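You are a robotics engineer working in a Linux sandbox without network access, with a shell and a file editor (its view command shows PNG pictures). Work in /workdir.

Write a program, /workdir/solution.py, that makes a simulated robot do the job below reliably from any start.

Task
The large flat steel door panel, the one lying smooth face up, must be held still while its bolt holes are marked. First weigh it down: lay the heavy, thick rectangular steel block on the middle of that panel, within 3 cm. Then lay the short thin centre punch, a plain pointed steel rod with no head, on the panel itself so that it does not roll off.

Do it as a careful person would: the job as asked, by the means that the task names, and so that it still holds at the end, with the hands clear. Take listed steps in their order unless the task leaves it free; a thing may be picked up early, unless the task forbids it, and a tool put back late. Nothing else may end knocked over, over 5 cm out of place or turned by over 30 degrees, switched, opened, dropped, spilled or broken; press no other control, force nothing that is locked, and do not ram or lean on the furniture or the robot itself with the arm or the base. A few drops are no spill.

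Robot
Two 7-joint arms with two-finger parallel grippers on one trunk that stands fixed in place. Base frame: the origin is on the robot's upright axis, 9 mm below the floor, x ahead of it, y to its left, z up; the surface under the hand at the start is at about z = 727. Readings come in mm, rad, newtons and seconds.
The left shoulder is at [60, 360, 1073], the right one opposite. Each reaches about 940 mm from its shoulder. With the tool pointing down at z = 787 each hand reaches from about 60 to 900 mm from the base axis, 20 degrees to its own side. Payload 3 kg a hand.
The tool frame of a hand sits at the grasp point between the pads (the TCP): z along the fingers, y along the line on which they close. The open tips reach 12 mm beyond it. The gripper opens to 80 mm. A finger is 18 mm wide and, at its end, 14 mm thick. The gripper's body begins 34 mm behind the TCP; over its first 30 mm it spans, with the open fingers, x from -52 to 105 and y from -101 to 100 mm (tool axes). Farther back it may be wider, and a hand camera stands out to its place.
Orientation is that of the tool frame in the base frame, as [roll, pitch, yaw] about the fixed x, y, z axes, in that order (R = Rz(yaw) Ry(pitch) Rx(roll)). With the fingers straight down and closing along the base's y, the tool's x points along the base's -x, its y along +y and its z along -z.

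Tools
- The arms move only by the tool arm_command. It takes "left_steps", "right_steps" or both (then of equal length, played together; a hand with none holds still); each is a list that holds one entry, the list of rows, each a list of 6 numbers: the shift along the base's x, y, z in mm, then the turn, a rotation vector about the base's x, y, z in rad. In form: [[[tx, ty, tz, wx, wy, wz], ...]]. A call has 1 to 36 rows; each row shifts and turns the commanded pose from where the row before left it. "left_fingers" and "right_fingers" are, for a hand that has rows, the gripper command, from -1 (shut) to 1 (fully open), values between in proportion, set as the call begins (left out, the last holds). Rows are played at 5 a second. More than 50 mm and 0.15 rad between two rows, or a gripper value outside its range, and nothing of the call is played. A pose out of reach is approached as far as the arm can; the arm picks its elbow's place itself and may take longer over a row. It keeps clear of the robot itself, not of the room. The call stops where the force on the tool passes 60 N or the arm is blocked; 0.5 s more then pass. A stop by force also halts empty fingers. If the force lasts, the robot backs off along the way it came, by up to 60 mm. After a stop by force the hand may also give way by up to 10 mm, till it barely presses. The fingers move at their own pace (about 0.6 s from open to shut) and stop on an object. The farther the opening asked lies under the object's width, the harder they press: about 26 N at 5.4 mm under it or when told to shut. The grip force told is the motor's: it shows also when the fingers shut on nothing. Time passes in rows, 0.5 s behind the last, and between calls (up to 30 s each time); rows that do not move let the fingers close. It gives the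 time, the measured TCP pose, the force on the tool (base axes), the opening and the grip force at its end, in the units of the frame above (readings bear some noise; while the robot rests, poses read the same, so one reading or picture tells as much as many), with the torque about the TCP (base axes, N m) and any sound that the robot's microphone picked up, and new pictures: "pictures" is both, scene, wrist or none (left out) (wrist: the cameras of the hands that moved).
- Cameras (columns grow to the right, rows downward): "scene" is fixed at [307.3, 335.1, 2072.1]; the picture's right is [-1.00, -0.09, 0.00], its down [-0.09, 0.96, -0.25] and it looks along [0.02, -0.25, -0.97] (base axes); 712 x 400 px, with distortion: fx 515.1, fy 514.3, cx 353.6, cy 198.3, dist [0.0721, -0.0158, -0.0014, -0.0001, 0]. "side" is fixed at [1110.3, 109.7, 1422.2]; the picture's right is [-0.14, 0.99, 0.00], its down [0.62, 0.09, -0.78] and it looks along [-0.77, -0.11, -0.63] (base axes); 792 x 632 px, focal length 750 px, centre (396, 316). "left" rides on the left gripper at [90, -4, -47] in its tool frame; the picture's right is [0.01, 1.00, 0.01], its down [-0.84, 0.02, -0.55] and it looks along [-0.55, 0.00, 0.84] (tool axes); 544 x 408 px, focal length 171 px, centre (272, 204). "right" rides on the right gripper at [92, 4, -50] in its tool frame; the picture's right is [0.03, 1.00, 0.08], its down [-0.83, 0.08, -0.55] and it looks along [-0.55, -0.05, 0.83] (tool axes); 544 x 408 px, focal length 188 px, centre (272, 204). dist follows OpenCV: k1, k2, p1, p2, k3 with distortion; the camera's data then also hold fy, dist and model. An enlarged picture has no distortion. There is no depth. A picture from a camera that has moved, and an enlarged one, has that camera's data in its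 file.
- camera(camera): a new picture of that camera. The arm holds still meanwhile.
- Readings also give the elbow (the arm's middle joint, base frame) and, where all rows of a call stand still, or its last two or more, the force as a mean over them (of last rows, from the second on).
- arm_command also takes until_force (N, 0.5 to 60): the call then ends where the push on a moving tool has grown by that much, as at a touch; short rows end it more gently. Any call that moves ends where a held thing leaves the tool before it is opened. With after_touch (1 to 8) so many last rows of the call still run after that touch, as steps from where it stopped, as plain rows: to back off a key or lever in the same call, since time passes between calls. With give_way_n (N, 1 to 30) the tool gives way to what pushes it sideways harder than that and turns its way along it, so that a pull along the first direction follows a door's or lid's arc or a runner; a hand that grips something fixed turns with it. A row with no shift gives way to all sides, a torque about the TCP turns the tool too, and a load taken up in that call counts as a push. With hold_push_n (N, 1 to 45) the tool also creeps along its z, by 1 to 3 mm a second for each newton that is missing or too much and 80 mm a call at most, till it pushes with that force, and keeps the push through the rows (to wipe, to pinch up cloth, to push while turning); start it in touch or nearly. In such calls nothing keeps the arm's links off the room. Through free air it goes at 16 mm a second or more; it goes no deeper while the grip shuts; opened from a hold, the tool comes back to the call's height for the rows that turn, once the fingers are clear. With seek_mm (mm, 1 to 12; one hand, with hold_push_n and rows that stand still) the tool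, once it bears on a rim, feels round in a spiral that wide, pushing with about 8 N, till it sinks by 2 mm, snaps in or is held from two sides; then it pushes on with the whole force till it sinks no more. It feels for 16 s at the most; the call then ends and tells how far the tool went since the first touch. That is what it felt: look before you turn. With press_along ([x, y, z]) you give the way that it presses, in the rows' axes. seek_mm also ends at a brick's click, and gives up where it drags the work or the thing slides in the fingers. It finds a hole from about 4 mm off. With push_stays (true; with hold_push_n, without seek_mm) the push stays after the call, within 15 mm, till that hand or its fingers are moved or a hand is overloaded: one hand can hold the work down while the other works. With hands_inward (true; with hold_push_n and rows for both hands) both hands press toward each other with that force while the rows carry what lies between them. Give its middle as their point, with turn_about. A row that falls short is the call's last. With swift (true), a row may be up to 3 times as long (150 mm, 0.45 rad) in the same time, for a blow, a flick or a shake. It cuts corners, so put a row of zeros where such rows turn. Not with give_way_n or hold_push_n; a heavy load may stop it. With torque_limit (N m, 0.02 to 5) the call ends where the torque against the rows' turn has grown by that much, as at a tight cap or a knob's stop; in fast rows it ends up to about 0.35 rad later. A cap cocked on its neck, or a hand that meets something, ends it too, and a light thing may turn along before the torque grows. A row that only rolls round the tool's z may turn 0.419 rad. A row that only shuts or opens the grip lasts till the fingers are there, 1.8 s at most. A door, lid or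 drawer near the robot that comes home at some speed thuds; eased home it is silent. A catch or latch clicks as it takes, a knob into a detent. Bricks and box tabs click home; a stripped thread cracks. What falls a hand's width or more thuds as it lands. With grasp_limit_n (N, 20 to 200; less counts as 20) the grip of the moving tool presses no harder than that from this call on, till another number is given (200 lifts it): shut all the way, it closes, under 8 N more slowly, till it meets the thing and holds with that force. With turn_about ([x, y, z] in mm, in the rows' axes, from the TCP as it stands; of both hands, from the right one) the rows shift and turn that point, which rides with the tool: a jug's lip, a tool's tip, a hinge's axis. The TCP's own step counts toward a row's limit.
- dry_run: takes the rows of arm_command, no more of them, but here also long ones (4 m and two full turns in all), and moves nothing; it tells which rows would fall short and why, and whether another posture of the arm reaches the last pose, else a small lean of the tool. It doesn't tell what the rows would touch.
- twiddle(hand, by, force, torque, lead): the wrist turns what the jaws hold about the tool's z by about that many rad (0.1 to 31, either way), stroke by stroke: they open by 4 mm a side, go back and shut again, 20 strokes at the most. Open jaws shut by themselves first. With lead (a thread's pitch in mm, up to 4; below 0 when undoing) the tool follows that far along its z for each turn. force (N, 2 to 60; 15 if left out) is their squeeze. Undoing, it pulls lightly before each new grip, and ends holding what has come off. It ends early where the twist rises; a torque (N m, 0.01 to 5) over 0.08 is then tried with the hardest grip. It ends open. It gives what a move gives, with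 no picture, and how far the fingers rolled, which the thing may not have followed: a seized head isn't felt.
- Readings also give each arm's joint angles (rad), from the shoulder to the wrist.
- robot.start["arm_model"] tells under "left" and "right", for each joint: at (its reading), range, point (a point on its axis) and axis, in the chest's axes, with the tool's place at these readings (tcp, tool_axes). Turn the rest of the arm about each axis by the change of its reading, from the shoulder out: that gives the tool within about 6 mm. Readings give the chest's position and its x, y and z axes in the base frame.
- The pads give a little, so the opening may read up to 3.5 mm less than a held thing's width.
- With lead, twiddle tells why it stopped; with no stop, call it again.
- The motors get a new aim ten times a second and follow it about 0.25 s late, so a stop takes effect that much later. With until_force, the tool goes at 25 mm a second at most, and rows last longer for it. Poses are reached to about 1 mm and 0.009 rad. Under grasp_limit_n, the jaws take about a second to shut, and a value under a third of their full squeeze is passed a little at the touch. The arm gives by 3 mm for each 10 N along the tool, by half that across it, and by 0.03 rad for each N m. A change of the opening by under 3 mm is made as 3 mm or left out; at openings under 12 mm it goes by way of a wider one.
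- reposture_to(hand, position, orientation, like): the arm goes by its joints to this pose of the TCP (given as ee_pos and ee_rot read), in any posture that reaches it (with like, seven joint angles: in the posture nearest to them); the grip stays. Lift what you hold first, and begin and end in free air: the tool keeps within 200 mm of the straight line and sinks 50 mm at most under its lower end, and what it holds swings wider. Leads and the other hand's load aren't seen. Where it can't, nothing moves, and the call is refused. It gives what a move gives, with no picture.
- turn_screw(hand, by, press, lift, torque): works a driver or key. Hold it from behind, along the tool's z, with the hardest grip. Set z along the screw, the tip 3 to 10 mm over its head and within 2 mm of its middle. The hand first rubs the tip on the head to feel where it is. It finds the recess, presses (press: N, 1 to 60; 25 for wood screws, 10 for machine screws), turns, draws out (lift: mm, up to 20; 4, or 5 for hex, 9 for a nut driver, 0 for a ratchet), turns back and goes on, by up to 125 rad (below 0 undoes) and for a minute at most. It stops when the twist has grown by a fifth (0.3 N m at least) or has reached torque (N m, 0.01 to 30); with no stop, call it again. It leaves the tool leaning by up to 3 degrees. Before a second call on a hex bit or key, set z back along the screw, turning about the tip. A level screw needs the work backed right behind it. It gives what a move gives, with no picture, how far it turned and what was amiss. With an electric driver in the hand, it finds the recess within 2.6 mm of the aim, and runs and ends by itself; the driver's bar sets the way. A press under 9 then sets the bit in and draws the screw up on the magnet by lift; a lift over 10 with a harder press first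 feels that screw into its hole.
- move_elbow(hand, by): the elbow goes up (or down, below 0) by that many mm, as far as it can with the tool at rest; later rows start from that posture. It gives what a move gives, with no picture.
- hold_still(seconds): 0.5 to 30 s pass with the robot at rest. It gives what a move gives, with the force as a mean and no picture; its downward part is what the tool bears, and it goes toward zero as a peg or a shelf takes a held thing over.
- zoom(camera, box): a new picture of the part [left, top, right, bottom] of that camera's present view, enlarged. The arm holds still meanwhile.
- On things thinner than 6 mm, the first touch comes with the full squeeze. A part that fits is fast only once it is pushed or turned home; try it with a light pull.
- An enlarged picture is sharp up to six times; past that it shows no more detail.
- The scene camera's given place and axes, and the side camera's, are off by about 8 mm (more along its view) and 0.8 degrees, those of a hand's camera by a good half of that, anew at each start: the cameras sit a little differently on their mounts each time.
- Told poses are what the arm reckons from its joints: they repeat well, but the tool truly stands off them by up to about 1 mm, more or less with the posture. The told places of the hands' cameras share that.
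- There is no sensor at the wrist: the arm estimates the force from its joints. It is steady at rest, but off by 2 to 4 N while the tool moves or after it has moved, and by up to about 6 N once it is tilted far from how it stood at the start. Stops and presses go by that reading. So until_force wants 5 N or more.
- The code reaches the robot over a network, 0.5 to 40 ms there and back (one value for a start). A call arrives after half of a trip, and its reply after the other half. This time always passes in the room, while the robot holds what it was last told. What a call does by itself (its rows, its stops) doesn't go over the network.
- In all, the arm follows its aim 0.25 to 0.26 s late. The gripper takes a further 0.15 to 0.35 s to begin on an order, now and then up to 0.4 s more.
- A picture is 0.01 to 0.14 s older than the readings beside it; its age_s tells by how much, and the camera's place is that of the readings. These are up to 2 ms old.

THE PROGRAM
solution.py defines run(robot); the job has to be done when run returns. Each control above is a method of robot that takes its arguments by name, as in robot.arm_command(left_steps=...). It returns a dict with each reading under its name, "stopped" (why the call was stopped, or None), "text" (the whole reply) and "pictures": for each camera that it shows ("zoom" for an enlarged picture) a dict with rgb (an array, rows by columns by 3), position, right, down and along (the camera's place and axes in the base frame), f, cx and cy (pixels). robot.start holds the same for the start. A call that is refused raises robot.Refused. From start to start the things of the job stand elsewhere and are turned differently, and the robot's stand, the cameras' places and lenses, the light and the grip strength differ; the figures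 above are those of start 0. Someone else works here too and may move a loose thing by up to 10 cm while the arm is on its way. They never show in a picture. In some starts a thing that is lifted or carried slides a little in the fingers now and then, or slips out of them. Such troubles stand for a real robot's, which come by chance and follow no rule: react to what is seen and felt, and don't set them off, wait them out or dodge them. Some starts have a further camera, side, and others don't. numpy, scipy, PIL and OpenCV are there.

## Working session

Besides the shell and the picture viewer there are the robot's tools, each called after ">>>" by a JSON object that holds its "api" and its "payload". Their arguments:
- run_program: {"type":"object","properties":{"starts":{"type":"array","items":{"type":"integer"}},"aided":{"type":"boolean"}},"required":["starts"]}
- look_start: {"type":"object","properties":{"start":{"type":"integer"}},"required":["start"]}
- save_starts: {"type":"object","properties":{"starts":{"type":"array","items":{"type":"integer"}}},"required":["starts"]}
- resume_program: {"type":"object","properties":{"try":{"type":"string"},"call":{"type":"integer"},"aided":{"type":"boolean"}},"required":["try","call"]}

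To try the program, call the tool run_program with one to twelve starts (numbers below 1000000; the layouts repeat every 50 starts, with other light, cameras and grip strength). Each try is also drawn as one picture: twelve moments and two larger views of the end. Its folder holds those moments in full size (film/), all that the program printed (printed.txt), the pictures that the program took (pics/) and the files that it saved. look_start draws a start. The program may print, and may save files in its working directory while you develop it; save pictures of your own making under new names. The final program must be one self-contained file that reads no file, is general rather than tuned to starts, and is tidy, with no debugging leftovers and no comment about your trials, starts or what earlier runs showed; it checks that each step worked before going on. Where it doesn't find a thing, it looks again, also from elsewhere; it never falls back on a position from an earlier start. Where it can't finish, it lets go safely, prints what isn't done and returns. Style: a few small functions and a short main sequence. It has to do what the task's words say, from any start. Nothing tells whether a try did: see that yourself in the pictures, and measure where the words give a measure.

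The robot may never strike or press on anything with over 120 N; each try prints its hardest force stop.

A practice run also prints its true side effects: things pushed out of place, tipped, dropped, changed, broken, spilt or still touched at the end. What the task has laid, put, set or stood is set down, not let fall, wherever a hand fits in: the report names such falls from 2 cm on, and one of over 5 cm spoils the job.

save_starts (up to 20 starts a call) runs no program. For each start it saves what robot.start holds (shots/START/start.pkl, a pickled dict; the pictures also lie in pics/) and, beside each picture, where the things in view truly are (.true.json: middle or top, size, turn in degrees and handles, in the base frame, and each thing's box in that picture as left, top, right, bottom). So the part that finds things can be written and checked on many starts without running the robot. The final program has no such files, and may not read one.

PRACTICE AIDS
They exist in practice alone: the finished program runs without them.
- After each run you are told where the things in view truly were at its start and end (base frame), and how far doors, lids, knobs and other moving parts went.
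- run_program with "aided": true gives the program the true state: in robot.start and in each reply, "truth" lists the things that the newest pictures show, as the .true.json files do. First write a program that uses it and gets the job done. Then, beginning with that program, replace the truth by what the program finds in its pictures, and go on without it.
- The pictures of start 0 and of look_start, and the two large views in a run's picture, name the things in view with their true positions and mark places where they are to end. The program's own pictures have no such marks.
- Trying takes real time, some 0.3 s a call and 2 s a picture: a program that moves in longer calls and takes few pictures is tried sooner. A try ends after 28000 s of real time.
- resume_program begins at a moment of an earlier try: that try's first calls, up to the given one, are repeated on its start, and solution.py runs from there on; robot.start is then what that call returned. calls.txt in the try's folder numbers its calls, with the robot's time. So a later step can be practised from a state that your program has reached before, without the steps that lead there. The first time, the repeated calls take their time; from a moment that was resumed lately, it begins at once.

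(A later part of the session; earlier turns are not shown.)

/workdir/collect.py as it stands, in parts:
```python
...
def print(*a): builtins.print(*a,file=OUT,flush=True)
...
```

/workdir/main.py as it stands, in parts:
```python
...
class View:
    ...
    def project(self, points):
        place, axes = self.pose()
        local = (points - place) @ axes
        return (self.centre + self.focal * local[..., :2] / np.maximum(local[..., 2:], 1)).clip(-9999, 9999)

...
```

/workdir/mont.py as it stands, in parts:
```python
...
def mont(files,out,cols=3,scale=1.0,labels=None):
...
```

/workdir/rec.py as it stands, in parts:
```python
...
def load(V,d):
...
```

```bash
cd /workdir && wc -l main.py && cat main.py
```

```text
592 main.py
"""Weighs the door panel down with the steel block, then lays the centre punch on the panel.

Everything is found with the hand cameras. Lengths are in mm and places in the base frame.
"""
import itertools
from collections import namedtuple

import cv2
import numpy as np
from scipy.optimize import least_squares
from scipy.spatial.transform import Rotation

Kind = namedtuple("Kind", "name lengths widths heights")
PANEL = Kind("door panel", (420, 610), (235, 365), (26, 38))
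BLOCK = Kind("steel block", (110, 162), (44, 68), (21, 33))
PUNCH = Kind("centre punch", (58, 98), (5, 14), (9, 9))

FINGERTIP = 12  # how far the tips reach beyond the TCP
TRAVEL = 170  # height over the bench at which an empty hand travels
TRIES = 20


class Stuck(Exception):
    """The job can't go on."""


class Thing(namedtuple("Thing", "x y yaw length width foot height")):
    """A thing as seen: its middle, the heading of its long side, its size and the level that it lies on."""

    @property
    def xy(self):
        return np.array([self.x, self.y])

    @property
    def top(self):
        return self.foot + self.height

    def at(self, along, across, z):
        c, s = np.cos(self.yaw), np.sin(self.yaw)
        return np.stack(np.broadcast_arrays(self.x + c * along - s * across, self.y + s * along + c * across, z), -1)

    def shifted(self, along, across):
        x, y, _ = self.at(along, across, 0)
        return self._replace(x=x, y=y)

    def distance(self, other):
        return np.linalg.norm(self.xy - other.xy)

    def margin(self, other):
        """How far the other's middle lies inside this outline."""
        along, across, _ = Rotation.from_euler("z", -self.yaw).apply([*(other.xy - self.xy), 0])
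        return min(self.length / 2 - abs(along), self.width / 2 - abs(across))


# Pictures

def corners(xs, ys, zs):
    return list(itertools.product(xs, ys, zs))


class View:
    """A hand camera's picture. `mount` is that camera's correction: a shift and a turn in its own axes."""

    def __init__(self, picture, mount, tcp, tool, opening):
        self.image = np.log(picture["rgb"].astype(np.float32) + 15)
        self.told_place = np.array(picture["position"], float)
        self.told_axes = np.column_stack([picture[k] for k in ("right", "down", "along")])
        self.focal, self.centre = picture["f"], np.array([picture["cx"], picture["cy"]])
        self.mount = mount
        self.clear = np.ones(self.image.shape[:2], np.uint8)
        pad = opening / 2 - 3
        finger = np.array(corners((-14, 14), (pad, pad + 23), (17,)) + corners((-16, 16), (pad, pad + 39), (-40,)))
        for part in (finger, finger * [1, -1, 1], corners((-40, 32), (-200, 200), (-70, -30))):
            outline = self.project(tcp + tool.apply(part))
            cv2.fillConvexPoly(self.clear, cv2.convexHull(outline.astype(np.int32)), 0)

    def pose(self):
        return (self.told_place + self.told_axes @ self.mount[:3],
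                self.told_axes @ Rotation.from_rotvec(self.mount[3:]).as_matrix())

    def project(self, points):
        place, axes = self.pose()
        local = (points - place) @ axes
        return (self.centre + self.focal * local[..., :2] / np.maximum(local[..., 2:], 1)).clip(-9999, 9999)

    def hit(self, pixels, z):
        """Where the rays through these pixels meet the level z."""
        place, axes = self.pose()
        rays = np.column_stack([(pixels - self.centre) / self.focal, np.ones(len(pixels))]) @ axes.T
        return place[:2] + rays[:, :2] * (z - place[2]) / rays[:, 2:]

    def sample(self, points):
        """The log colours at a 2-D array of points, and which of them are well in sight."""
        pixels = self.project(points).astype(np.float32)
        colours = cv2.remap(self.image, pixels, None, cv2.INTER_LINEAR, borderMode=cv2.BORDER_REPLICATE)
        sight = self.told_place - points
        steep = np.hypot(sight[..., 0], sight[..., 1]) < 1.7 * sight[..., 2] + 100
        return colours, (cv2.remap(self.clear, pixels, None, cv2.INTER_NEAREST) > 0) & steep


def level_grid(centre, reach, z, step):
    """Points of the level z around a centre, indexed [x, y]."""
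    xs, ys = (c + np.arange(-r, r + step / 2, step) for c, r in zip(centre, np.broadcast_to(reach, 2)))
    return np.stack(np.broadcast_arrays(xs[:, None], ys[None, :], z), -1).astype(float)


def blur(image, sigma):
    return cv2.GaussianBlur(image, (0, 0), sigma)


def stress_hue(colours):
    """Weighs hue over brightness, which glare and shadows change more."""
    return 3 * colours - 2 * colours.mean(-1, keepdims=True)


def fuse(views, grid, feature):
    """The mean of a feature map over the views that see each grid point."""
    total, count = 0, 0.2
    for view in views:
        colours, seen = view.sample(grid)
        seen = np.atleast_3d(cv2.erode(seen.astype(np.float32), None))
        total, count = total + np.atleast_3d(feature(colours)) * seen, count + seen
    return (total / count).astype(np.float32).squeeze()


def best_places(maps, grid, turn, scorer):
    """Tries a pattern at all places and headings; gives the best few (x, y, yaw, length, width), well apart."""
    step, size = grid[1, 0, 0] - grid[0, 0, 0], int(np.hypot(*grid.shape[:2]))
    found = []
    for yaw in np.radians(np.arange(0, 180, turn)):
        axes = np.array([[np.cos(yaw), -np.sin(yaw)], [np.sin(yaw), np.cos(yaw)]])
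        origin = (np.array(grid.shape[:2]) - 1) / 2 - axes @ [size / 2, size / 2]
        turned = cv2.warpAffine(maps, np.column_stack([axes[::-1, ::-1], origin[::-1]]), (size, size),
                                flags=cv2.INTER_LINEAR | cv2.WARP_INVERSE_MAP)
        for scores, length, width in scorer(turned, yaw):
            cell = np.unravel_index(scores.argmax(), scores.shape)
            xy = grid[0, 0, :2] + step * (origin + axes @ (cell + (size - np.array(scores.shape)) / 2))
            found.append((scores[cell], *xy, yaw, length * step, width * step))
    places = []
    for _, *place in sorted(found, reverse=True):
        if len(places) < 6 and all(np.hypot(place[0] - p[0], place[1] - p[1]) > 25 for p in places):
            places.append(place)
    return places


# Camera mounts and the bench's height

def match_patches(a, b, grid, search, half=12):
    """Pixel pairs of two views that show the same bit of texture near the grid's level."""
    (flat_a, seen_a), (flat_b, seen_b) = a.sample(grid), b.sample(grid)
    flat_a, flat_b = (np.tanh(12 * (blur(f.mean(2), 0.8) - blur(f.mean(2), 4))) for f in (flat_a, flat_b))
    wide, pairs = half + search, []
    for i, j in itertools.product(*(range(wide, n - wide, half) for n in grid.shape[:2])):
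        patch, window = (np.s_[i - r:i + r + 1, j - r:j + r + 1] for r in (half, wide))
        if not (seen_a[patch].all() and seen_b[patch].all()):
            continue
        fit = cv2.matchTemplate(flat_b[window], flat_a[patch], cv2.TM_CCOEFF_NORMED)
        u, v = np.unravel_index(fit.argmax(), fit.shape)
        if fit[u, v] < 0.55 or min(u, v) == 0 or max(u, v) == 2 * search or (fit > 0.85 * fit[u, v]).sum() > 12:
            continue
        fine = [(p - r) / (2 * (p - 2 * q + r)) for p, q, r in (fit[u - 1:u + 2, v], fit[u, v - 1:v + 2])]
        shift = (np.array([u, v]) + fine - search) * (grid[1, 0, 0] - grid[0, 0, 0])
        pairs.append([grid[i, j], grid[i, j] + [*shift, 0]])
    pairs = np.reshape(pairs, (-1, 2, 3))
    return a.project(pairs[:, 0]), b.project(pairs[:, 1])


def calibrate(views, bench):
    """Corrects the views' common camera mount so that they agree on the bench's texture; gives its height."""
    mount, spread = views[0].mount, np.array([5, 5, 5, 0.01, 0.01, 0.01, 5])
    centre = np.mean([v.told_place[:2] for v in views], 0) + [100, 0]

    def gaps(z):
        return np.vstack([a.hit(in_a, z) - b.hit(in_b, z) for a, b, in_a, in_b in matches])

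    def residuals(guess):
        mount[:] = guess[:6]
        return np.r_[gaps(guess[6])[on_bench].ravel(), guess[:6] / spread[:6]]

    for search, limits in ((30, (20, 8, 4)), (6, (4, 2, 1.5))):
        grid = level_grid(centre, (400, 500), bench, 2)
        matches = [(a, b, *match_patches(a, b, grid, search)) for a, b in itertools.combinations(views, 2)]
        levels = bench + np.arange(-4 * search, 4 * search, 2)
        bench = max(levels, key=lambda z: np.exp(-(gaps(z) ** 2).sum(1) / (3 * search)).sum())
        for limit in limits:
            on_bench = np.linalg.norm(gaps(bench), axis=1) < limit
            if on_bench.sum() < 40:
                mount[:] = 0
                return np.nan
            best = least_squares(residuals, np.r_[mount, bench], x_scale=spread, loss="soft_l1", f_scale=limit / 4).x
            mount[:], bench = best[:6], best[6]
    return bench


# Finding the panel and the block

def misfit(thing, kind):
    """By how many mm a thing's size lies outside the ranges of its kind."""
    sizes = (thing.length, thing.width, thing.height)
    return sum(max(low - size, size - high, 0) for size, (low, high) in zip(sizes, kind[1:]))


def edge_field(colours):
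    """Edges as vectors of up to unit length, at twice the angle of their normal."""
    gx, gy = np.gradient(blur(stress_hue(colours), 0.7), axis=(0, 1))
    xx, yy, xy = (gx * gx).sum(2), (gy * gy).sum(2), (gx * gy).sum(2)
    return np.dstack([xx - yy, 2 * xy]) / (xx + yy + 0.012)[..., None]


def edge_contrast(views, box, start=0.02, stop=0.45):
    """How clearly a box's four top and four bottom edges show, over this share of each edge from its middle out."""
    run = np.r_[-stop:-start:12j, start:stop:12j]
    end, side = np.array([[1, -1, 0, 0] * 2, [0, 0, 1, -1] * 2])[..., None]
    along, across = box.length * (end / 2 + abs(side) * run), box.width * (side / 2 + abs(end) * run)
    z = np.repeat([box.top, box.foot], 4)[:, None]
    points = box.at(along, across, z)
    outward = box.at(along + end, across + side, z) - points
    total, count = 0, 1
    for view in views:
        sight = view.told_place - points
        pixel = outward * np.linalg.norm(sight, axis=2, keepdims=True) / view.focal
        colours, seen = view.sample(np.vstack([points + pixel, points - pixel]))
        change = np.linalg.norm(stress_hue(colours[:8] - colours[8:]).reshape(8, -1, 4, 3).mean(2), axis=2)
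        seen = (seen[:8] & seen[8:]).reshape(8, -1, 4).all(2)
        facing = np.r_[np.ones(4), 10 * ((sight * outward).sum(2) / sight[..., 2])[4:, 0]].clip(0, 1)
        total, count = total + facing * (seen * change / (change + 0.5)).sum(1), count + seen.sum(1)
    return (total / count).reshape(2, 4)


def fit_box(views, box, kind):
    """Moves a box onto the edges in the views; gives how much it looks like a plain free box, and the box."""
    def merit(b):
        top, bottom = edge_contrast(views, b)
        return top.sum() + 0.6 * bottom.sum() - 0.2 * misfit(b, kind)

    changes = [lambda b, d: b.shifted(d, 0), lambda b, d: b.shifted(0, d),
               lambda b, d: b._replace(yaw=b.yaw + d / b.length), lambda b, d: b._replace(height=b.height + d / 2)]
    for half in (0.5, -0.5):
        changes += [lambda b, d, s=half: b.shifted(s * d, 0)._replace(length=b.length + d),
                    lambda b, d, s=half: b.shifted(0, s * d)._replace(width=b.width + d)]
    for reach, change in itertools.product(np.sqrt(box.length) * np.array([0.6, 0.4, 0.15]), changes):
        box = max((change(box, d) for d in sorted(np.linspace(-reach, reach, 11), key=abs)), key=merit)

    sides = edge_contrast(views, box).max(0)
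    past_corners = edge_contrast(views, box, 0.58, 0.8)[0]
    face = box.at(box.length * np.r_[-0.42:0.42:40j][:, None], box.width * np.r_[-0.36:0.36:14j], box.top)
    clutter = fuse(views, face, lambda colours: np.linalg.norm(edge_field(colours), axis=2))
    return (sides.min() + sides.mean() - clutter.mean()) / 2 - past_corners.mean() - 0.15, box


def find_boxes(views, kind, centre, reach, foot):
    step, height = np.sqrt(kind.widths[0]) / 2.2, np.mean(kind.heights)
    grid = level_grid(centre, np.add(reach, kind.lengths[1] / 2), foot + height, step)
    lengths, widths = (range(round(low / step), round(high / step) + 1, 2) for low, high in (kind.lengths, kind.widths))

    def scorer(field, yaw):
        facing = field @ np.float32([np.cos(2 * yaw), np.sin(2 * yaw)])
        end_sums, side_sums = np.cumsum(facing, 1), np.cumsum(-facing, 0)
        for n, m in itertools.product(lengths, widths):
            end, side = (end_sums[:, m:] - end_sums[:, :-m]) / m, (side_sums[n:] - side_sums[:-n]) / n
            weakest = np.minimum(np.minimum(end[n:], end[:-n]), np.minimum(side[:, m:], side[:, :-m]))
            yield end[n:] + end[:-n] + side[:, m:] + side[:, :-m] + 3 * weakest, n, m

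    places = best_places(fuse(views, grid, edge_field), grid, 16 / step, scorer)
    return [fit_box(views, Thing(*place, foot, height), kind) for place in places]


def slide_box(view, box):
    """Slides a box that is gripped by its sides along its length, to where the view shows its corners."""
    tried = (box.shifted(along, across)._replace(foot=box.foot + up)
             for along, across, up in itertools.product(range(-66, 67, 3), (-1, 0, 1), range(-4, 5)))
    return max(tried, key=lambda b: (edge_contrast([view], b, 0.3, 0.48) - edge_contrast([view], b, 0.53, 0.68)).sum())


# Finding the punch

def thin_dark(colours):
    """From 0 to 1: how far each point stands out as part of something thin and dark, its glint included."""
    grey = blur(colours.mean(2), 0.6)
    ground = cv2.medianBlur(np.uint8(grey * 45), 23).astype(np.float32) / 45
    dark = cv2.morphologyEx(np.minimum(grey, ground), cv2.MORPH_OPEN, np.ones((5, 5)))
    depth = cv2.morphologyEx(dark, cv2.MORPH_BLACKHAT, cv2.getStructuringElement(cv2.MORPH_ELLIPSE, (13, 13)))
    return depth ** 2 / (depth ** 2 + 0.2 ** 2)


def fit_rod(views, rod, kind):
    """Moves a rod onto the dark streak under it; gives how much that looks like plain straight steel, and the rod."""
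    along, across = 1.5 * np.arange(-52, 53), 1.5 * np.arange(-20, 21)
    for _ in range(3):
        grid = rod.at(along[:, None], across, rod.foot + rod.height / 2)
        dark = fuse(views, grid, thin_dark)
        streak = dark * (abs(across) < 9)
        level = np.median(streak.max(1)[abs(along) < 25])
        solid = streak.max(1) > level / 2
        body = solid & (np.cumsum(~solid) == np.cumsum(~solid)[len(along) // 2])
        if body.sum() < 10 or level < 0.1:
            return -1, rod
        spine = streak[body] @ across / streak[body].sum(1)
        line, middle = np.polyfit(along[body], spine, 1), along[body].mean()
        width = np.percentile(1.5 * dark[body][:, abs(across) < 15].sum(1) / level, 85)
        rod = rod.shifted(middle, np.polyval(line, middle))
        rod = rod._replace(yaw=rod.yaw + line[0], length=1.5 * body.sum(), width=width)

    core, flank = abs(across) < 2.5, abs(across - 13) < 3

    def redness(colours):
        red = colours[..., 0] - colours[..., 1]
        return red - np.median(red)

    red = fuse(views, grid, redness)[body][:, core].mean()
    lopsided = fuse(views, grid, lambda c: np.linalg.norm(stress_hue(blur(c - c[:, ::-1], 2)), axis=2))
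    flaws = 0.2 * spine.std() + 0.5 * lopsided[body][:, flank].mean() + 4 * max(red - 0.08, 0) + 0.05 * misfit(rod, kind)
    return dark[body][:, core].mean() - flaws - 0.3, rod


def find_rods(views, kind, centre, reach, foot):
    grid = level_grid(centre, np.add(reach, 70), foot + kind.heights[0] / 2, 1.5)

    def scorer(dark, _):
        stub, flank = cv2.blur(dark, (3, 13)), cv2.blur(dark, (5, 41))
        core = np.minimum(np.minimum(np.roll(stub, 13, 0), np.roll(stub, -13, 0)), stub)
        clutter = np.roll(flank, 9, 1) + np.roll(flank, -9, 1) + np.roll(stub, 40, 0) + np.roll(stub, -40, 0)
        yield core - 0.7 * clutter, 50, 6

    places = best_places(fuse(views, grid, thin_dark), grid, 5, scorer)
    return [fit_rod(views, Thing(*place, foot, kind.heights[0]), kind) for place in places]


# The hands

def pointing_down(yaw=0.0, pitch=0.0):
    return Rotation.from_euler("yz", [np.pi + pitch, yaw])


class Hand:
    def __init__(self, robot, side):
        self.robot, self.side, self.sign = robot, side, 1 if side == "left" else -1
        self.shoulder = np.array(robot.start["arm_model"][side]["point"][0][:2])
        self.mount = np.zeros(6)
        self.read(robot.start)
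        self.aim, self.aim_turn = self.place, self.turn

    def read(self, reply):
        self.place = np.array(reply[f"{self.side}_ee_pos"], float)
        self.turn = Rotation.from_euler("xyz", reply[f"{self.side}_ee_rot"])
        self.opening = reply[f"{self.side}_width"]
        self.holding = self.opening > 2.5 and reply[f"{self.side}_finger_force"] > 5

    def move(self, place, turn=None, step=40, rest=1, opening=None, **options):
        """Goes straight to a pose in rows of up to `step` mm; tells whether it came through unstopped."""
        turn = self.aim_turn if turn is None else turn
        way = np.r_[place - self.aim, (turn * self.aim_turn.inv()).as_rotvec()]
        count = int(min(max(np.linalg.norm(way[:3]) / step, np.linalg.norm(way[3:]) / 0.13) + 1, 36 - rest))
        options[f"{self.side}_steps"] = [[(way / count).tolist()] * count + [[0.0] * 6] * rest]
        if opening is not None:
            options[f"{self.side}_fingers"] = float(min(opening / 40 - 1, 1))
        reply = self.robot.arm_command(**options)
        self.read(reply)
        arrived = not reply["stopped"] and np.linalg.norm(self.place - place) < 12
        self.aim, self.aim_turn = (np.array(place, float), turn) if arrived else (self.place, self.turn)
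        return arrived

    def to_height(self, z, **options):
        return self.move([*self.aim[:2], z], **options)

    def set_opening(self, width):
        self.move(self.aim, rest=4, opening=width)

    def heading(self, thing):
        """The yaw that closes the fingers across a thing, of the two the easier for the wrist."""
        least = -np.pi / 2 - self.sign * np.pi / 4
        return (thing.yaw - least) % np.pi + least

    def lean(self, thing):
        """The pitch along a thing near the shoulder that keeps the elbow from folding to its stop."""
        outward, yaw = thing.xy - self.shoulder, self.heading(thing)
        reach = np.linalg.norm(outward)
        return np.clip((325 - reach) / 200, 0, 0.3) * (outward @ [np.cos(yaw), np.sin(yaw)]) / reach

    def aligned(self, thing):
        return pointing_down(self.heading(thing), self.lean(thing))

    def look(self):
        picture = self.robot.camera(camera=self.side)["pictures"][self.side]
        return View(picture, self.mount, self.place, self.turn, self.opening)

    def sweep(self, shift):
        """Views of this hand's half of the bench from several places and angles."""
        views = [self.look()]
        for x, y, z, yaw, pitch in ((450, 200, 50, 0, 0), (560, 420, -30, 1.05, 0.26),
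                                    (520, 330, -30, -1.05, -0.17), (520, 480, 20, 0, 0.35)):
            self.move(np.add([x, y, z], shift) * [1, self.sign, 1], pointing_down(self.sign * yaw, pitch))
            views.append(self.look())
        return views


# The bench and what is known of it

class Bench:
    def __init__(self, robot):
        self.hands = [Hand(robot, "right"), Hand(robot, "left")]
        self.high = np.mean([hand.place[2] for hand in self.hands])
        self.z = self.high - 270
        self.shifts = itertools.cycle(np.array([(0, 0, 0), (-70, 50, 50), (50, 100, 30)]) + [0, 0, self.high])
        self.overview = []
        self.last = {}
        self.let_go = {}
        self.sizes = {kind: kind for kind in (PANEL, BLOCK, PUNCH)}

    def survey(self):
        """Looks over the whole bench, each time from other places; gives each hand's views."""
        shift = next(self.shifts)
        sweeps = [hand.sweep(shift) for hand in self.hands]
        self.overview = sweeps[0] + sweeps[1]
        return sweeps

    def measure(self):
        """Surveys the bench till the two hands' cameras agree on its height."""
        for _ in range(3):
            heights = [calibrate(views, self.z) for views in self.survey()]
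            if np.ptp(heights) < 8:
                self.z = np.mean(heights)
                return
        raise Stuck("the bench's height can't be measured")

    def detect(self, views, kind, centre=(560, 0), reach=(320, 800)):
        """The things of a kind that the views show on the bench or on the panel, the likeliest first."""
        finder = find_rods if kind is PUNCH else find_boxes
        found = finder(views, self.sizes[kind], centre, reach, self.z)
        if kind is not PANEL:
            panel = self.last[PANEL]
            found += finder(views, self.sizes[kind], centre, reach, panel.top)
            found = [(score, thing) for score, thing in found
                     if (panel.margin(thing) > -7 if thing.foot > self.z else panel.margin(thing) < 10)]
        return [thing for score, thing in sorted(found, reverse=True) if score > self.least_score(kind, thing)]

    def least_score(self, kind, thing):
        """A fainter rod will do right where the punch left the fingers."""
        return -0.25 if kind is PUNCH and kind in self.let_go and thing.distance(self.let_go[kind]) < 60 else 0

    def rise(self, hand):
        """Takes a hand up to where it can travel: straight up or, if the arm can't, also forward."""
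        for forward in (0, 40):
            if hand.aim[2] < self.z + TRAVEL - 1:
                hand.move([hand.aim[0] + forward, hand.aim[1], self.z + TRAVEL], step=25)

    def park(self, hand):
        place = np.array([450, hand.sign * 520, self.high])
        if np.linalg.norm(hand.aim - place) > 90:
            self.rise(hand)
            hand.move(place, pointing_down(), opening=80)

    def hand_for(self, thing):
        """The nearer hand, with the other one out of its way."""
        hand, other = self.hands if thing.y < 0 else self.hands[::-1]
        self.park(other)
        return hand

    def close_views(self, kind, thing, higher):
        hand = self.hand_for(thing)
        self.rise(hand)
        if kind is PANEL:
            turn, place = pointing_down(), np.array([thing.x - 70, thing.y, thing.top + 280 + higher])
        else:
            turn, place = hand.aligned(thing), np.array([thing.x, thing.y, thing.foot + TRAVEL + higher])
        views = []
        for offset in (turn.apply([-20, -60, -20]), 0):
            hand.move(place + offset, turn, opening=80)
            views.append(hand.look())
        return views

    def guesses(self, kind):
        """Where to look for a thing: where it last was or the survey shows it, then where new surveys do."""
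        yield from [self.last[kind]] if kind in self.last else self.detect(self.overview, kind)[:3]
        for _ in range(3):
            for hand in self.hands:
                self.park(hand)
            self.survey()
            yield from self.detect(self.overview, kind)[:3]

    def find(self, kind):
        """Where a thing is now, from a fresh close look."""
        for guess in self.guesses(kind):
            for higher in (0, 70):
                views = self.close_views(kind, guess, higher)
                found = self.detect(views, kind, guess.xy, 130 + higher)
                if not found and kind is PUNCH and kind in self.last:  # two views don't agree on a leaning rod
                    found = self.detect(views[-1:], kind, guess.xy, 60)
                if found:
                    return self.remember(kind, found[0])
        raise Stuck(f"the {kind.name} can't be found")

    def remember(self, kind, thing):
        if kind is BLOCK and kind not in self.last:
            self.sizes[kind] = Kind(kind.name, *((s - 2, s + 2) for s in (thing.length, thing.width, thing.height)))
        self.last[kind] = thing
        return thing


# Handling

def clear_of_edge(panel, rod):
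    """The point of a rod nearest to its middle where neither finger comes down on the panel's edge."""
    def room(point):
        margins = [panel.margin(point.shifted(0, side)) for side in (-30, 30)]
        return min(25, min(margins) if rod.foot > panel.foot else -max(margins))

    return max((rod.shifted(along, 0) for along in (0, 7, -7, 14, -14, 21, -21)), key=room)


def grip(bench, hand, kind, thing):
    """Shuts the fingers across a thing; tells whether it was still there and is now held by its middle."""
    hand.move([*thing.xy, thing.foot + TRAVEL], hand.aligned(thing))
    clear, touch = max(thing.top, bench.last[PANEL].top) + FINGERTIP + 8, thing.foot + FINGERTIP
    if kind is PUNCH:
        hand.to_height(clear, opening=thing.width + 24)
        hand.to_height(touch - 6, step=2, until_force=7)
    else:
        hand.to_height(clear, opening=thing.width + 18)
        hand.to_height(touch + 3, step=4, until_force=9)
    if hand.place[2] > touch + 5:
        return False
    hand.set_opening(0)
    if not hand.holding or abs(hand.opening - thing.width) > 8:
        return False
    held = thing._replace(x=hand.place[0], y=hand.place[1], width=hand.opening)
    return kind is PUNCH or slide_box(hand.look(), held).distance(held) < 12


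def set_down(bench, hand, force):
    """Lowers what the hand holds till it rests, then lets go."""
    if hand.holding:
        hand.to_height(bench.z, step=1.5, until_force=force)
    if hand.holding:
        hand.set_opening(hand.opening + 16)


def transfer(bench, kind, thing, goal):
    """Takes a thing up, carries it low over the panel and sets it down at the goal."""
    hand = bench.hand_for(thing)
    if grip(bench, hand, kind, thing):
        height = hand.place[2] - thing.foot + goal.foot + 13 + thing.height / 2
        turn = pointing_down(hand.heading(goal), hand.lean(thing))
        if not (hand.to_height(height, step=10) and hand.holding and hand.move([*goal.xy, height], turn, step=20)):
            print(f"The {kind.name} {'met something' if hand.holding else 'slipped out'} on the way.")
        bench.last[kind] = bench.let_go[kind] = goal._replace(x=hand.place[0], y=hand.place[1])
        set_down(bench, hand, 20 if kind is BLOCK else 6)
    else:
        print(f"The {kind.name} isn't where it was seen; looking again.")
        bench.let_go.pop(kind, None)
        if hand.holding:
            hand.set_opening(hand.opening + 16)
    bench.rise(hand)


def weigh_down(bench):
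    """Brings the block onto the panel's middle, unless it is seen there."""
    for _ in range(TRIES):
        panel, block = bench.find(PANEL), bench.find(BLOCK)
        if block.distance(panel) < 15:
            return
        transfer(bench, BLOCK, block, block._replace(x=panel.x, y=panel.y, yaw=panel.yaw + np.pi / 2, foot=panel.top))
    raise Stuck("the block doesn't come to lie on the panel's middle")


def lay_punch(bench):
    """Brings the punch onto the panel, halfway between the block and the nearer end, till it is seen at rest."""
    panel = bench.last[PANEL]
    for _ in range(TRIES):
        punch = bench.find(PUNCH)
        if panel.margin(punch) < punch.length / 2 + 15:
            spot = min((panel.shifted(side * panel.length / 4, 0) for side in (1, -1)), key=punch.distance)
            goal = punch._replace(x=spot.x, y=spot.y, yaw=panel.yaw, foot=panel.top)
            transfer(bench, PUNCH, clear_of_edge(panel, punch), goal)
        elif bench.find(PUNCH).distance(punch) < 4:
            return
    raise Stuck("the punch doesn't come to rest on the panel")


def run(robot):
    bench = Bench(robot)
    try:
        bench.measure()
        weigh_down(bench)
        lay_punch(bench)
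        weigh_down(bench)
        print("Done.")
    except (Stuck, robot.Refused) as reason:
        print(f"Not done: {reason}.")
    for hand in bench.hands:
        set_down(bench, hand, 20)
        bench.park(hand)
```

```bash
cd /workdir && ls && cat mk.sh dbg.py drop.py rec.py summ.py dig.sh
```

```text
a.txt
cal.pkl
carry.py
collect.py
data.py
dbg.py
dig.sh
drop.py
main.py
main_v1.py
mk.sh
mont.py
out.txt
pics
probe_tail.py
rec.py
runs
shots
solution.py
solution_prev.py
start0
summ.py
t_box.py
t_box2.py
t_cal.py
t_grip.py
t_lean.py
t_o.py
t_rod.py
t_single.py
v
vis.py
cat main.py dbg.py > solution.py
if [ -n "$1" ]; then echo "DROPS = $1; LOW = $2" >> solution.py; cat drop.py >> solution.py; fi


# ---- development recorder ----
import pickle as _pk
_OUT = open("out.txt", "w")
_LOG = []
_N = ('steel backing bar', 'steel cabinet door panel', 'centre punch')
def _p(*a): _OUT.write(" ".join(map(str, a)) + "\n"); _OUT.flush()
def _t(t): return "(%.1f %.1f yaw %.0f L%.0f W%.0f f%.0f h%.0f)" % (t.x, t.y, (np.degrees(t.yaw) + 90) % 180 - 90, t.length, t.width, t.foot, t.height)
class _Rec:
    def __init__(s, r): s.r = r; s.start = r.start; s.Refused = r.Refused
    def __getattr__(s, n):
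        def f(**k):
            d = getattr(s.r, n)(**k)
            _LOG.append((n, k, {a: b for a, b in d.items()}))
            if n == "arm_command":
                h = "left" if "left_steps" in k else "right"
                _p("#%d" % len(_LOG), h[0], "t", d["t"], "d", np.round(np.sum(k[h + "_steps"][0], 0)[:3]), {a: round(b, 2) for a, b in k.items() if "steps" not in a}, "at", d[h + "_ee_pos"], "F", d[h + "_contact_force"], "T", d[h + "_wrist_torque"], "w", d[h + "_width"], d[h + "_finger_force"], "STOP " + str(d["stopped"])[:130] if d["stopped"] else "", *["NOTE " + l[:170] for l in d["text"].split("\n") if l and not l.startswith(("t:", "left_", "right_", "chest", "stopped", "left joints", "right joints"))])
            elif d.get("truth"):
                _p("#%d" % len(_LOG), "   TRUTH", [(t["name"][-5:], t["centre"], t["yaw"], t["tilt"]) for t in d["truth"] if t["name"] in _N])
            return d
        return f
_depth = [0]
def _wrap(name):
    g = globals()[name]
    def f(*a, **k):
        _depth[0] += 1
        try: r = g(*a, **k)
        finally: _depth[0] -= 1
        if not _depth[0]:
            _p("      ", name, len(a[0]), *["%.2f %s" % (s, _t(t)) for s, t in (sorted(r, reverse=True)[:2] if isinstance(r, list) else [r])])
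        return r
    globals()[name] = f
for _n in ("find_boxes", "find_rods", "fit_box", "fit_rod"): _wrap(_n)
_sb = slide_box
def slide_box(v, b):
    r = _sb(v, b); _p("       slide_box %.1f" % r.distance(b)); return r
_cal = calibrate
def calibrate(v, z):
    r = _cal(v, z); _p("       calibrate %.1f" % r, np.round(v[0].mount, 3)); return r
_run = run
def run(robot):
    try: _run(_Rec(robot))
    finally: _pk.dump((robot.start, _LOG), open("log.pkl", "wb"))


# ---- rehearsal: let go at given distances from the panel's edge ----
_DROPS = DROPS
_B = []
_binit = Bench.__init__
def _bi(s, r): _binit(s, r); _B.append(s)
Bench.__init__ = _bi
_mv = Hand.move
def _move(s, place, turn=None, **k):
    key = "punch" if s.opening < 15 else "block"
    if s.holding and np.linalg.norm(np.subtract(place, s.aim)[:2]) > 50 and _DROPS[key]:
        panel = _B[0].last[PANEL]
        f = np.linspace(0, 1, 300)
        m = np.array([panel.margin(panel._replace(x=p[0], y=p[1])) for p in s.aim + f[:, None] * (np.array(place) - s.aim)])
        d = _DROPS[key].pop(0)
        u = f[np.argmin(abs(m - d))]
        to = s.aim + u * (np.array(place) - s.aim)
        if m[0] > d + 3:
            to = s.aim - (np.array(place) - s.aim) / np.linalg.norm(np.array(place) - s.aim) * (m[0] - d)
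        _p("DROP", key, d)
        _mv(s, to, s.aim_turn, step=20)
        if LOW: _mv(s, np.array([*s.aim[:2], panel.top + 14]), step=2, until_force=6)
        _mv(s, s.aim, opening=s.opening + 22, rest=2)
        _mv(s, s.aim + [0, 0, 60])
        return False
    return _mv(s, place, turn, **k)
Hand.move = _move
"""Load the views of a recorded run, calibrated."""
import pickle,numpy as np,os
from scipy.spatial.transform import Rotation
def load(V,d):
    st,log=pickle.load(open(f'runs/{d}/log.pkl','rb'))
    M={'left':np.zeros(6),'right':np.zeros(6)};cur=st;out=[];T={}
    for i,(n,k,r) in enumerate(log,1):
        T.update({t['name']:t for t in r.get('truth') or []})
        if n=='arm_command': cur=r
        elif n=='camera':
            h=k['camera'];p=r['pictures'][h]
            v=V.View(p,M[h],np.array(cur[h+'_ee_pos']),Rotation.from_euler('xyz',cur[h+'_ee_rot']),cur[h+'_width'])
            v.rgb=p['rgb'];v.n=i;v.hand=h;v.truth=dict(T);v.tcp=np.array(cur[h+'_ee_pos']);out.append(v)
    f=f'runs/{d}/cal.pkl'
    if not os.path.exists(f):
        hi=(st['left_ee_pos'][2]+st['right_ee_pos'][2])/2
        z=np.mean([V.calibrate(out[a:a+5],hi-270) for a in (0,5)])
        c=T['steel cabinet door panel']['centre']
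        panel=max(V.find_boxes(out[10:12],V.PANEL,c[:2],130,z))[1]
        pickle.dump((z,M,tuple(panel)),open(f,'wb'))
    z,M2,panel=pickle.load(open(f,'rb'))
    for h in M: M[h][:]=M2[h]
    return out,z,V.Thing(*panel)
"""summ.py RUNPREFIX: compact digest of recorded runs"""
import sys,glob,re,pickle,numpy as np
for d in sorted(glob.glob(f'runs/{sys.argv[1]}_*'),key=lambda x:int(x.split('start')[1].split('_')[0])):
    L=open(d+'/out.txt').read().split('\n')
    print('==',d,open(d+'/printed.txt').read().replace('\n',' | ')[:300])
    print('   cal',[l.split()[1] for l in L if 'calibrate' in l],'slide',[l.split()[1] for l in L if 'slide_box' in l])
    sc=[]
    for l in L:
        if 'find_' in l:
            m=re.findall(r'(-?\d\.\d\d) \(\S+ \S+ yaw \S+ L(\d+)',l)
            k='R' if 'rods' in l else 'P' if int(m[0][1])>300 else 'B'
            v=[a for a,_ in m if float(a)>-0.05]
            if v: sc.append(k+('s' if ' 10 ' in l[:24] else '')+'/'.join(x.replace('0.','.') for x in v))
    print('  ',*sc)
    for l in L:
        if 'NOTE' in l or ('STOP' in l and 'changed by as much' not in l): print('   ',l[:380])
for d in runs/$1_*; do echo "=== $d"; awk '/find_rods 10/{f=1} f' $d/out.txt | grep -E "TRUTH|DROP|find_rods|left the tool|fingers': -1" | sed -E "s/\[\('g bar.*\('punch',/ /; s/ T \[[^]]*\]//; s/^#[0-9]+ +TRUTH +/T/; s/\) -?[0-9]\.[0-9][0-9] \(.*/)/; s/^ +find_rods/  r/; s/ r t.* at / /; s/ F .*left the tool.*/ LEFT/; s/ F \[[^]]*\]//; s/\.0([],])/\1/g" | awk '/^T/{if($0==p)next;p=$0} !/  r [0-9]+ -(0\.[3-9]|[1-9])/' | cut -c1-100 | head -${2:-60}; done
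```

```bash
cd /workdir && ls runs | tail -30; sh dig.sh 012 200 | awk '/=== runs\/012_start22/{f=1} /=== runs\/012_start24/{f=0} f' | head -60; cat t_lean.py t_single.py mont.py
```

```text
004_start7
004_start9
005_start7
006_start28
006_start4
006_start5
006_start6
007_start6
008_start10
008_start11
008_start12
008_start14
008_start16
008_start17
008_start18
008_start19
008_start56
008_start8
009_start20
009_start21
009_start22
010_start10
010_start16
010_start21
011_start10
011_start21
012_start22
012_start24
012_start26
012_start27
=== runs/012_start22
  r 10 0.19 (495.4 -369.8 yaw -77 L74 W10 f736 h9)
T[495, -371, 739], 12, 90)]
  r 2 0.18 (495.5 -370.4 yaw -77 L74 W9 f736 h9)
  r 2 -0.24 (608.9 -447.0 yaw 43 L102 W10 f771 h9)
#54 [495.8, -370.6, 747.5] w 6.7 29.2 
DROP punch -22
T[493, -305, 759], 178, 53)]
  r 2 -0.29 (495.0 -301.7 yaw -61 L62 W12 f771 h9)
  r 1 -0.13 (487.3 -284.3 yaw -72 L62 W10 f736 h9)
  r 2 -0.21 (378.3 -333.0 yaw -84 L74 W9 f736 h9)
  r 2 -0.20 (496.3 -302.5 yaw -61 L64 W13 f771 h9)
  r 1 -0.12 (489.0 -295.1 yaw -71 L81 W12 f736 h9)
  r 1 -0.13 (493.4 -305.5 yaw -71 L68 W11 f771 h9)
  r 2 -0.13 (753.0 -94.1 yaw -22 L98 W11 f736 h9)
  r 2 -0.27 (729.1 -124.3 yaw -20 L86 W15 f771 h9)
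  r 10 -0.27 (473.5 -684.1 yaw -52 L62 W17 f736 h9)
  r 10 -0.14 (616.6 -456.8 yaw 44 L94 W11 f736 h9)
  r 10 -0.24 (908.1 -536.3 yaw -9 L60 W14 f771 h9)
import main as V, rec, numpy as np, cv2, data
from mont import mont
ims=[]
def thin2(colours):
    grey = V.blur(colours.mean(2), 0.6)
    ground = cv2.medianBlur(np.uint8(grey * 45), 23).astype(np.float32) / 45
    dark = cv2.morphologyEx(grey, cv2.MORPH_OPEN, np.ones((1, 5)))
    depth = cv2.morphologyEx(dark, cv2.MORPH_BLACKHAT, np.ones((1, 13)))
    return depth ** 2 / (depth ** 2 + 0.2 ** 2)
for d,ns in (('009_start22',(61,63,67)),('009_start21',(72,175,177)),('008_start18',(65,)),('009_start20',(135,))):
    W,z,panel=rec.load(V,d)
    for v in W:
        if v.n not in ns: continue
        t=v.truth['centre punch'];c=t['centre']
        r=V.Thing(c[0],c[1],np.radians(t['yaw']+(90 if t['tilt']>80 else 0)),80,9,c[2]-4,9)
        g=r.at(1.5*np.arange(-52,53)[:,None],1.5*np.arange(-20,21),c[2])
        col,_=v.sample(g)
        ims.append(np.hstack([data.show(col)]+[np.uint8(np.dstack([f(col)]*3)*255) for f in (V.thin_dark,thin2)]))
mont(ims,'v/lean.png',4,2.6)
import main as V, rec, numpy as np, glob, sys
from multiprocessing import Pool
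def job(d):
    W,z,panel=rec.load(V,d);o=[]
    for a,b in zip(W,W[1:]):
        if 'centre punch' not in b.truth: continue
        t=b.truth['centre punch'];c=np.array(t['centre'][:2])
        if not (b.n-a.n==2 and 60<np.linalg.norm(a.tcp-b.tcp)<72 and np.linalg.norm(b.tcp[:2]-c)<110 and b.tcp[2]<z+290): continue
        row=[]
        for vs in ([a,b],[b],[a]):
            f=[x for lv in (z,panel.top) for x in V.find_rods(vs,V.PUNCH,b.tcp[:2],130,lv)]
            f=[(s,r) for s,r in f if (panel.margin(r)>-7 if r.foot>z else panel.margin(r)<10)]
            tr=[x for x in f if np.linalg.norm(x[1].xy-c)<25];fa=[x for x in f if np.linalg.norm(x[1].xy-c)>=25]
            row+=[max(tr)[0] if tr else -1,max(fa)[0] if fa else -1]
        o.append((d,b.n,t['tilt'],round(t['centre'][2]-z),row))
    return o
if __name__=='__main__':
    D=[x.split('/')[1] for p in sys.argv[1:] for x in sorted(glob.glob(f'runs/{p}_*'))]
    R=[x for o in Pool(2).map(job,D) for x in o]
    A=np.array([r[-1] for r in R]);print(len(A))
    for q in (0,5,25,50,75,95,100): print(q,np.percentile(A,q,axis=0).round(2))
    for r in R:
        if min(r[-1][0:3:2])<0.1 or max(r[-1][1:4:2])>-0.03: print(*r[:4],np.round(r[-1],2))
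import sys,cv2,numpy as np
def mont(files,out,cols=3,scale=1.0,labels=None):
    ims=[cv2.imread(f) if isinstance(f,str) else f for f in files]
    ims=[cv2.resize(i,None,fx=scale,fy=scale,interpolation=cv2.INTER_AREA if scale<1 else cv2.INTER_CUBIC) for i in ims]
    ims=[cv2.cvtColor(i,cv2.COLOR_GRAY2BGR) if i.ndim==2 else i for i in ims]
    h=max(i.shape[0] for i in ims);w=max(i.shape[1] for i in ims)
    rows=-(-len(ims)//cols)
    M=np.zeros((rows*h,cols*w,3),np.uint8)
    for k,i in enumerate(ims):
        r,c=divmod(k,cols);M[r*h:r*h+i.shape[0],c*w:c*w+i.shape[1]]=i
        if labels: cv2.putText(M,str(labels[k]),(c*w+4,r*h+16),0,0.55,(0,255,255),1)
    cv2.imwrite(out,M)
```

```bash
cd /workdir && cat > t_see.py <<'EOF'
import main as V, rec, numpy as np, cv2, sys
from mont import mont
ims=[];lab=[]
for d in sys.argv[1:]:
    d,ns=d.split(':')
    W,z,panel=rec.load(V,d)
    if ns=='':
        for v in W[10:]:
            t=v.truth.get('centre punch'); print(d,v.n,v.hand,v.tcp.round(),t['centre'],t['yaw'],t['tilt'])
        continue
    ns=list(map(int,ns.split(',')))
    for v in W:
        if v.n in ns:
            t=v.truth['centre punch'];p=v.project(np.array(t['centre'],float))
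            im=cv2.getRectSubPix(np.ascontiguousarray(v.rgb[...,::-1]),(130,130),tuple(map(float,p)))
            ims.append(im);lab.append(f'{d[-2:]} #{v.n}')
if ims: mont(ims,'v/see.png',4,2.6,lab)
EOF
python3 t_see.py 012_start22: 012_start24: | awk '$3=="right"' | cut -c1-90 | grep -v -E " (10[0-9][0-9]|11[0-9][0-9])\.\]" | head -70; grep -n -A12 "r 1 -0.13\|find_rods 1 -0.13" runs/012_start22/out.txt | grep -v TRUTH | cut -c1-220 | head -40
```

```text
012_start22 44 right [ 516. -112.  959.] [495.0, -371.0, 739.0] 12.0 90
012_start22 46 right [490. -54. 940.] [495.0, -371.0, 739.0] 12.0 90
012_start22 48 right [ 549. -337.  925.] [495.0, -371.0, 739.0] 12.0 90
012_start22 50 right [ 495. -369.  906.] [495.0, -371.0, 739.0] 12.0 90
012_start22 62 right [ 553. -286.  961.] [493.0, -305.0, 759.0] 178.0 53
012_start22 64 right [ 496. -310.  941.] [493.0, -305.0, 759.0] 178.0 53
012_start22 70 right [ 538. -247.  926.] [493.0, -305.0, 759.0] 178.0 53
012_start22 72 right [ 487. -285.  906.] [493.0, -305.0, 759.0] 178.0 53
012_start22 74 right [ 538. -247.  996.] [493.0, -305.0, 759.0] 178.0 53
012_start22 76 right [ 487. -285.  976.] [493.0, -305.0, 759.0] 178.0 53
012_start22 120 right [ 558. -418.  992.] [493.0, -305.0, 759.0] 178.0 53
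012_start22 122 right [ 516. -328.  992.] [493.0, -305.0, 759.0] 178.0 53
012_start24 47 right [ 519. -268.  915.] [460.0, -290.0, 728.0] -4.0 90
012_start24 49 right [ 458. -286.  895.] [460.0, -290.0, 728.0] -4.0 90
012_start24 61 right [ 521. -222.  946.] [463.0, -276.0, 728.0] -8.0 90
012_start24 63 right [ 462. -244.  926.] [463.0, -276.0, 728.0] -8.0 90
012_start24 75 right [ 523. -213.  946.] [470.0, -282.0, 728.0] -36.0 90
012_start24 77 right [ 464. -235.  926.] [470.0, -282.0, 728.0] -36.0 90
012_start24 85 right [ 527. -257.  946.] [458.0, -285.0, 728.0] 129.0 90
012_start24 87 right [ 468. -278.  926.] [458.0, -285.0, 728.0] 129.0 90
012_start24 99 right [ 522. -206.  947.] [460.0, -332.0, 728.0] -93.0 90
012_start24 101 right [ 462. -228.  927.] [460.0, -332.0, 728.0] -93.0 90
012_start24 109 right [ 520. -303.  947.] [458.0, -327.0, 728.0] -93.0 90
012_start24 111 right [ 460. -326.  926.] [458.0, -327.0, 728.0] -93.0 90
012_start24 123 right [ 527. -203.  947.] [456.0, -256.0, 728.0] -113.0 90
012_start24 125 right [ 467. -225.  926.] [456.0, -256.0, 728.0] -113.0 90
012_start24 133 right [ 536. -238.  946.] [460.0, -248.0, 728.0] -106.0 90
012_start24 135 right [ 476. -260.  926.] [460.0, -248.0, 728.0] -106.0 90
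012_start24 139 right [ 477. -260.  996.] [460.0, -248.0, 728.0] -106.0 90
012_start24 141 right [ 450. -520.  974.] [460.0, -248.0, 728.0] -106.0 90
012_start24 145 right [ 490. -470.  994.] [460.0, -248.0, 728.0] -106.0 90
012_start24 147 right [ 449. -379.  994.] [460.0, -248.0, 728.0] -106.0 90
012_start24 163 right [ 608. -519.  974.] [460.0, -248.0, 728.0] -106.0 90
012_start24 165 right [ 567. -429.  974.] [460.0, -248.0, 728.0] -106.0 90
012_start24 179 right [ 448. -519.  974.] [460.0, -248.0, 728.0] -106.0 90
012_start24 183 right [ 557. -419.  944.] [460.0, -248.0, 728.0] -106.0 90
012_start24 185 right [ 517. -328.  945.] [460.0, -248.0, 728.0] -106.0 90
012_start24 187 right [ 517. -479.  996.] [460.0, -248.0, 728.0] -106.0 90
82:       find_rods 1 -0.13 (487.3 -284.3 yaw -72 L62 W10 f736 h9) -0.36 (534.6 -292.5 yaw 4 L68 W10 f736 h9)
83-       find_rods 1 -0.41 (489.5 -298.0 yaw -73 L52 W9 f771 h9) -0.45 (428.4 -313.7 yaw 6 L80 W13 f771 h9)
84-#65 r t 114.2 d [ -3.   6. -35.] {} at [492.5, -304.5, 905.6] F [-1.4, 0.9, 0.9] T [0.01, -0.14, 0.16] w 79.9 0.1 
85-#66 r t 115.5 d [   0.    0. -115.] {'right_fingers': -0.15} at [492.4, -304.5, 790.7] F [-0.9, 0.2, 0.2] T [-0.03, -0.03, 0.03] w 34.0 0.0 
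86-#67 r t 117.9 d [  0.   0. -49.] {'until_force': 7} at [492.9, -304.1, 777.8] F [-0.7, 1.2, 0.6] T [-0.07, 0.1, 0.17] w 34.0 0.0 STOP stopped in row 9 (right hand): the force on the tool changed by as much as was aske
87-#68 r t 119.8 d [  0.   0. 128.] {} at [492.8, -303.6, 906.1] F [-0.3, 0.6, -1.1] T [-0.14, 0.15, -0.1] w 34.0 0.0 
88-#69 r t 121.0 d [46. 57. 20.] {'right_fingers': 1.0} at [538.4, -247.2, 925.6] F [-0.7, -0.1, 0.0] T [-0.11, 0.02, 0.04] w 79.9 0.0 
90-#71 r t 122.2 d [-51. -37. -20.] {'right_fingers': 1.0} at [487.2, -284.6, 906.3] F [-0.9, 1.4, 0.4] T [-0.13, 0.05, 0.04] w 79.9 0.1 
92-       find_rods 2 -0.21 (378.3 -333.0 yaw -84 L74 W9 f736 h9) -0.30 (488.0 -295.4 yaw -68 L80 W14 f736 h9)
93-       find_rods 2 -0.20 (496.3 -302.5 yaw -61 L64 W13 f771 h9) -0.69 (481.6 -85.6 yaw 6 L100 W9 f771 h9)
94-       find_rods 1 -0.12 (489.0 -295.1 yaw -71 L81 W12 f736 h9) -0.86 (419.7 -300.2 yaw 4 L106 W11 f736 h9)
95:       find_rods 1 -0.13 (493.4 -305.5 yaw -71 L68 W11 f771 h9) -0.38 (431.3 -310.6 yaw 5 L82 W9 f771 h9)
96-#73 r t 123.7 d [51. 37. 90.] {'right_fingers': 1.0} at [538.4, -247.4, 996.1] F [-1.4, -0.6, -1.4] T [-0.02, -0.04, 0.01] w 79.9 0.1 
98-#75 r t 124.8 d [-51. -37. -20.] {'right_fingers': 1.0} at [486.8, -284.7, 975.9] F [0.6, 0.9, 0.7] T [-0.03, 0.17, 0.16] w 79.9 0.1 
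100-       find_rods 2 -0.13 (753.0 -94.1 yaw -22 L98 W11 f736 h9) -0.14 (378.4 -334.5 yaw -85 L76 W8 f736 h9)
101-       find_rods 2 -0.27 (729.1 -124.3 yaw -20 L86 W15 f771 h9) -0.46 (494.4 -296.6 yaw -58 L52 W12 f771 h9)
102-       find_rods 1 -0.49 (486.7 -283.8 yaw -67 L50 W12 f736 h9) -0.65 (417.5 -300.3 yaw 6 L94 W16 f736 h9)
103-       find_rods 1 -0.57 (592.0 -295.4 yaw 5 L78 W15 f771 h9) -0.62 (428.1 -308.0 yaw 6 L82 W15 f771 h9)
104-#77 r t 128.8 d [ -37. -236.   44.] {'right_fingers': 1.0} at [449.5, -520.2, 1020.5] F [-0.1, 1.4, -0.1] T [-0.15, 0.17, 0.01] w 79.9 0.0 
106-#79 r t 131.1 d [-70. 270. 100.] {} at [378.6, -249.3, 1121.1] F [-1.6, -0.2, 0.6] T [0.04, -0.12, 0.04] w 79.9 0.1 
```

```bash
cd /workdir && python3 t_see.py 012_start22:50,62,64,72 012_start24:49,111,125,135
```

```text
(no output)
```

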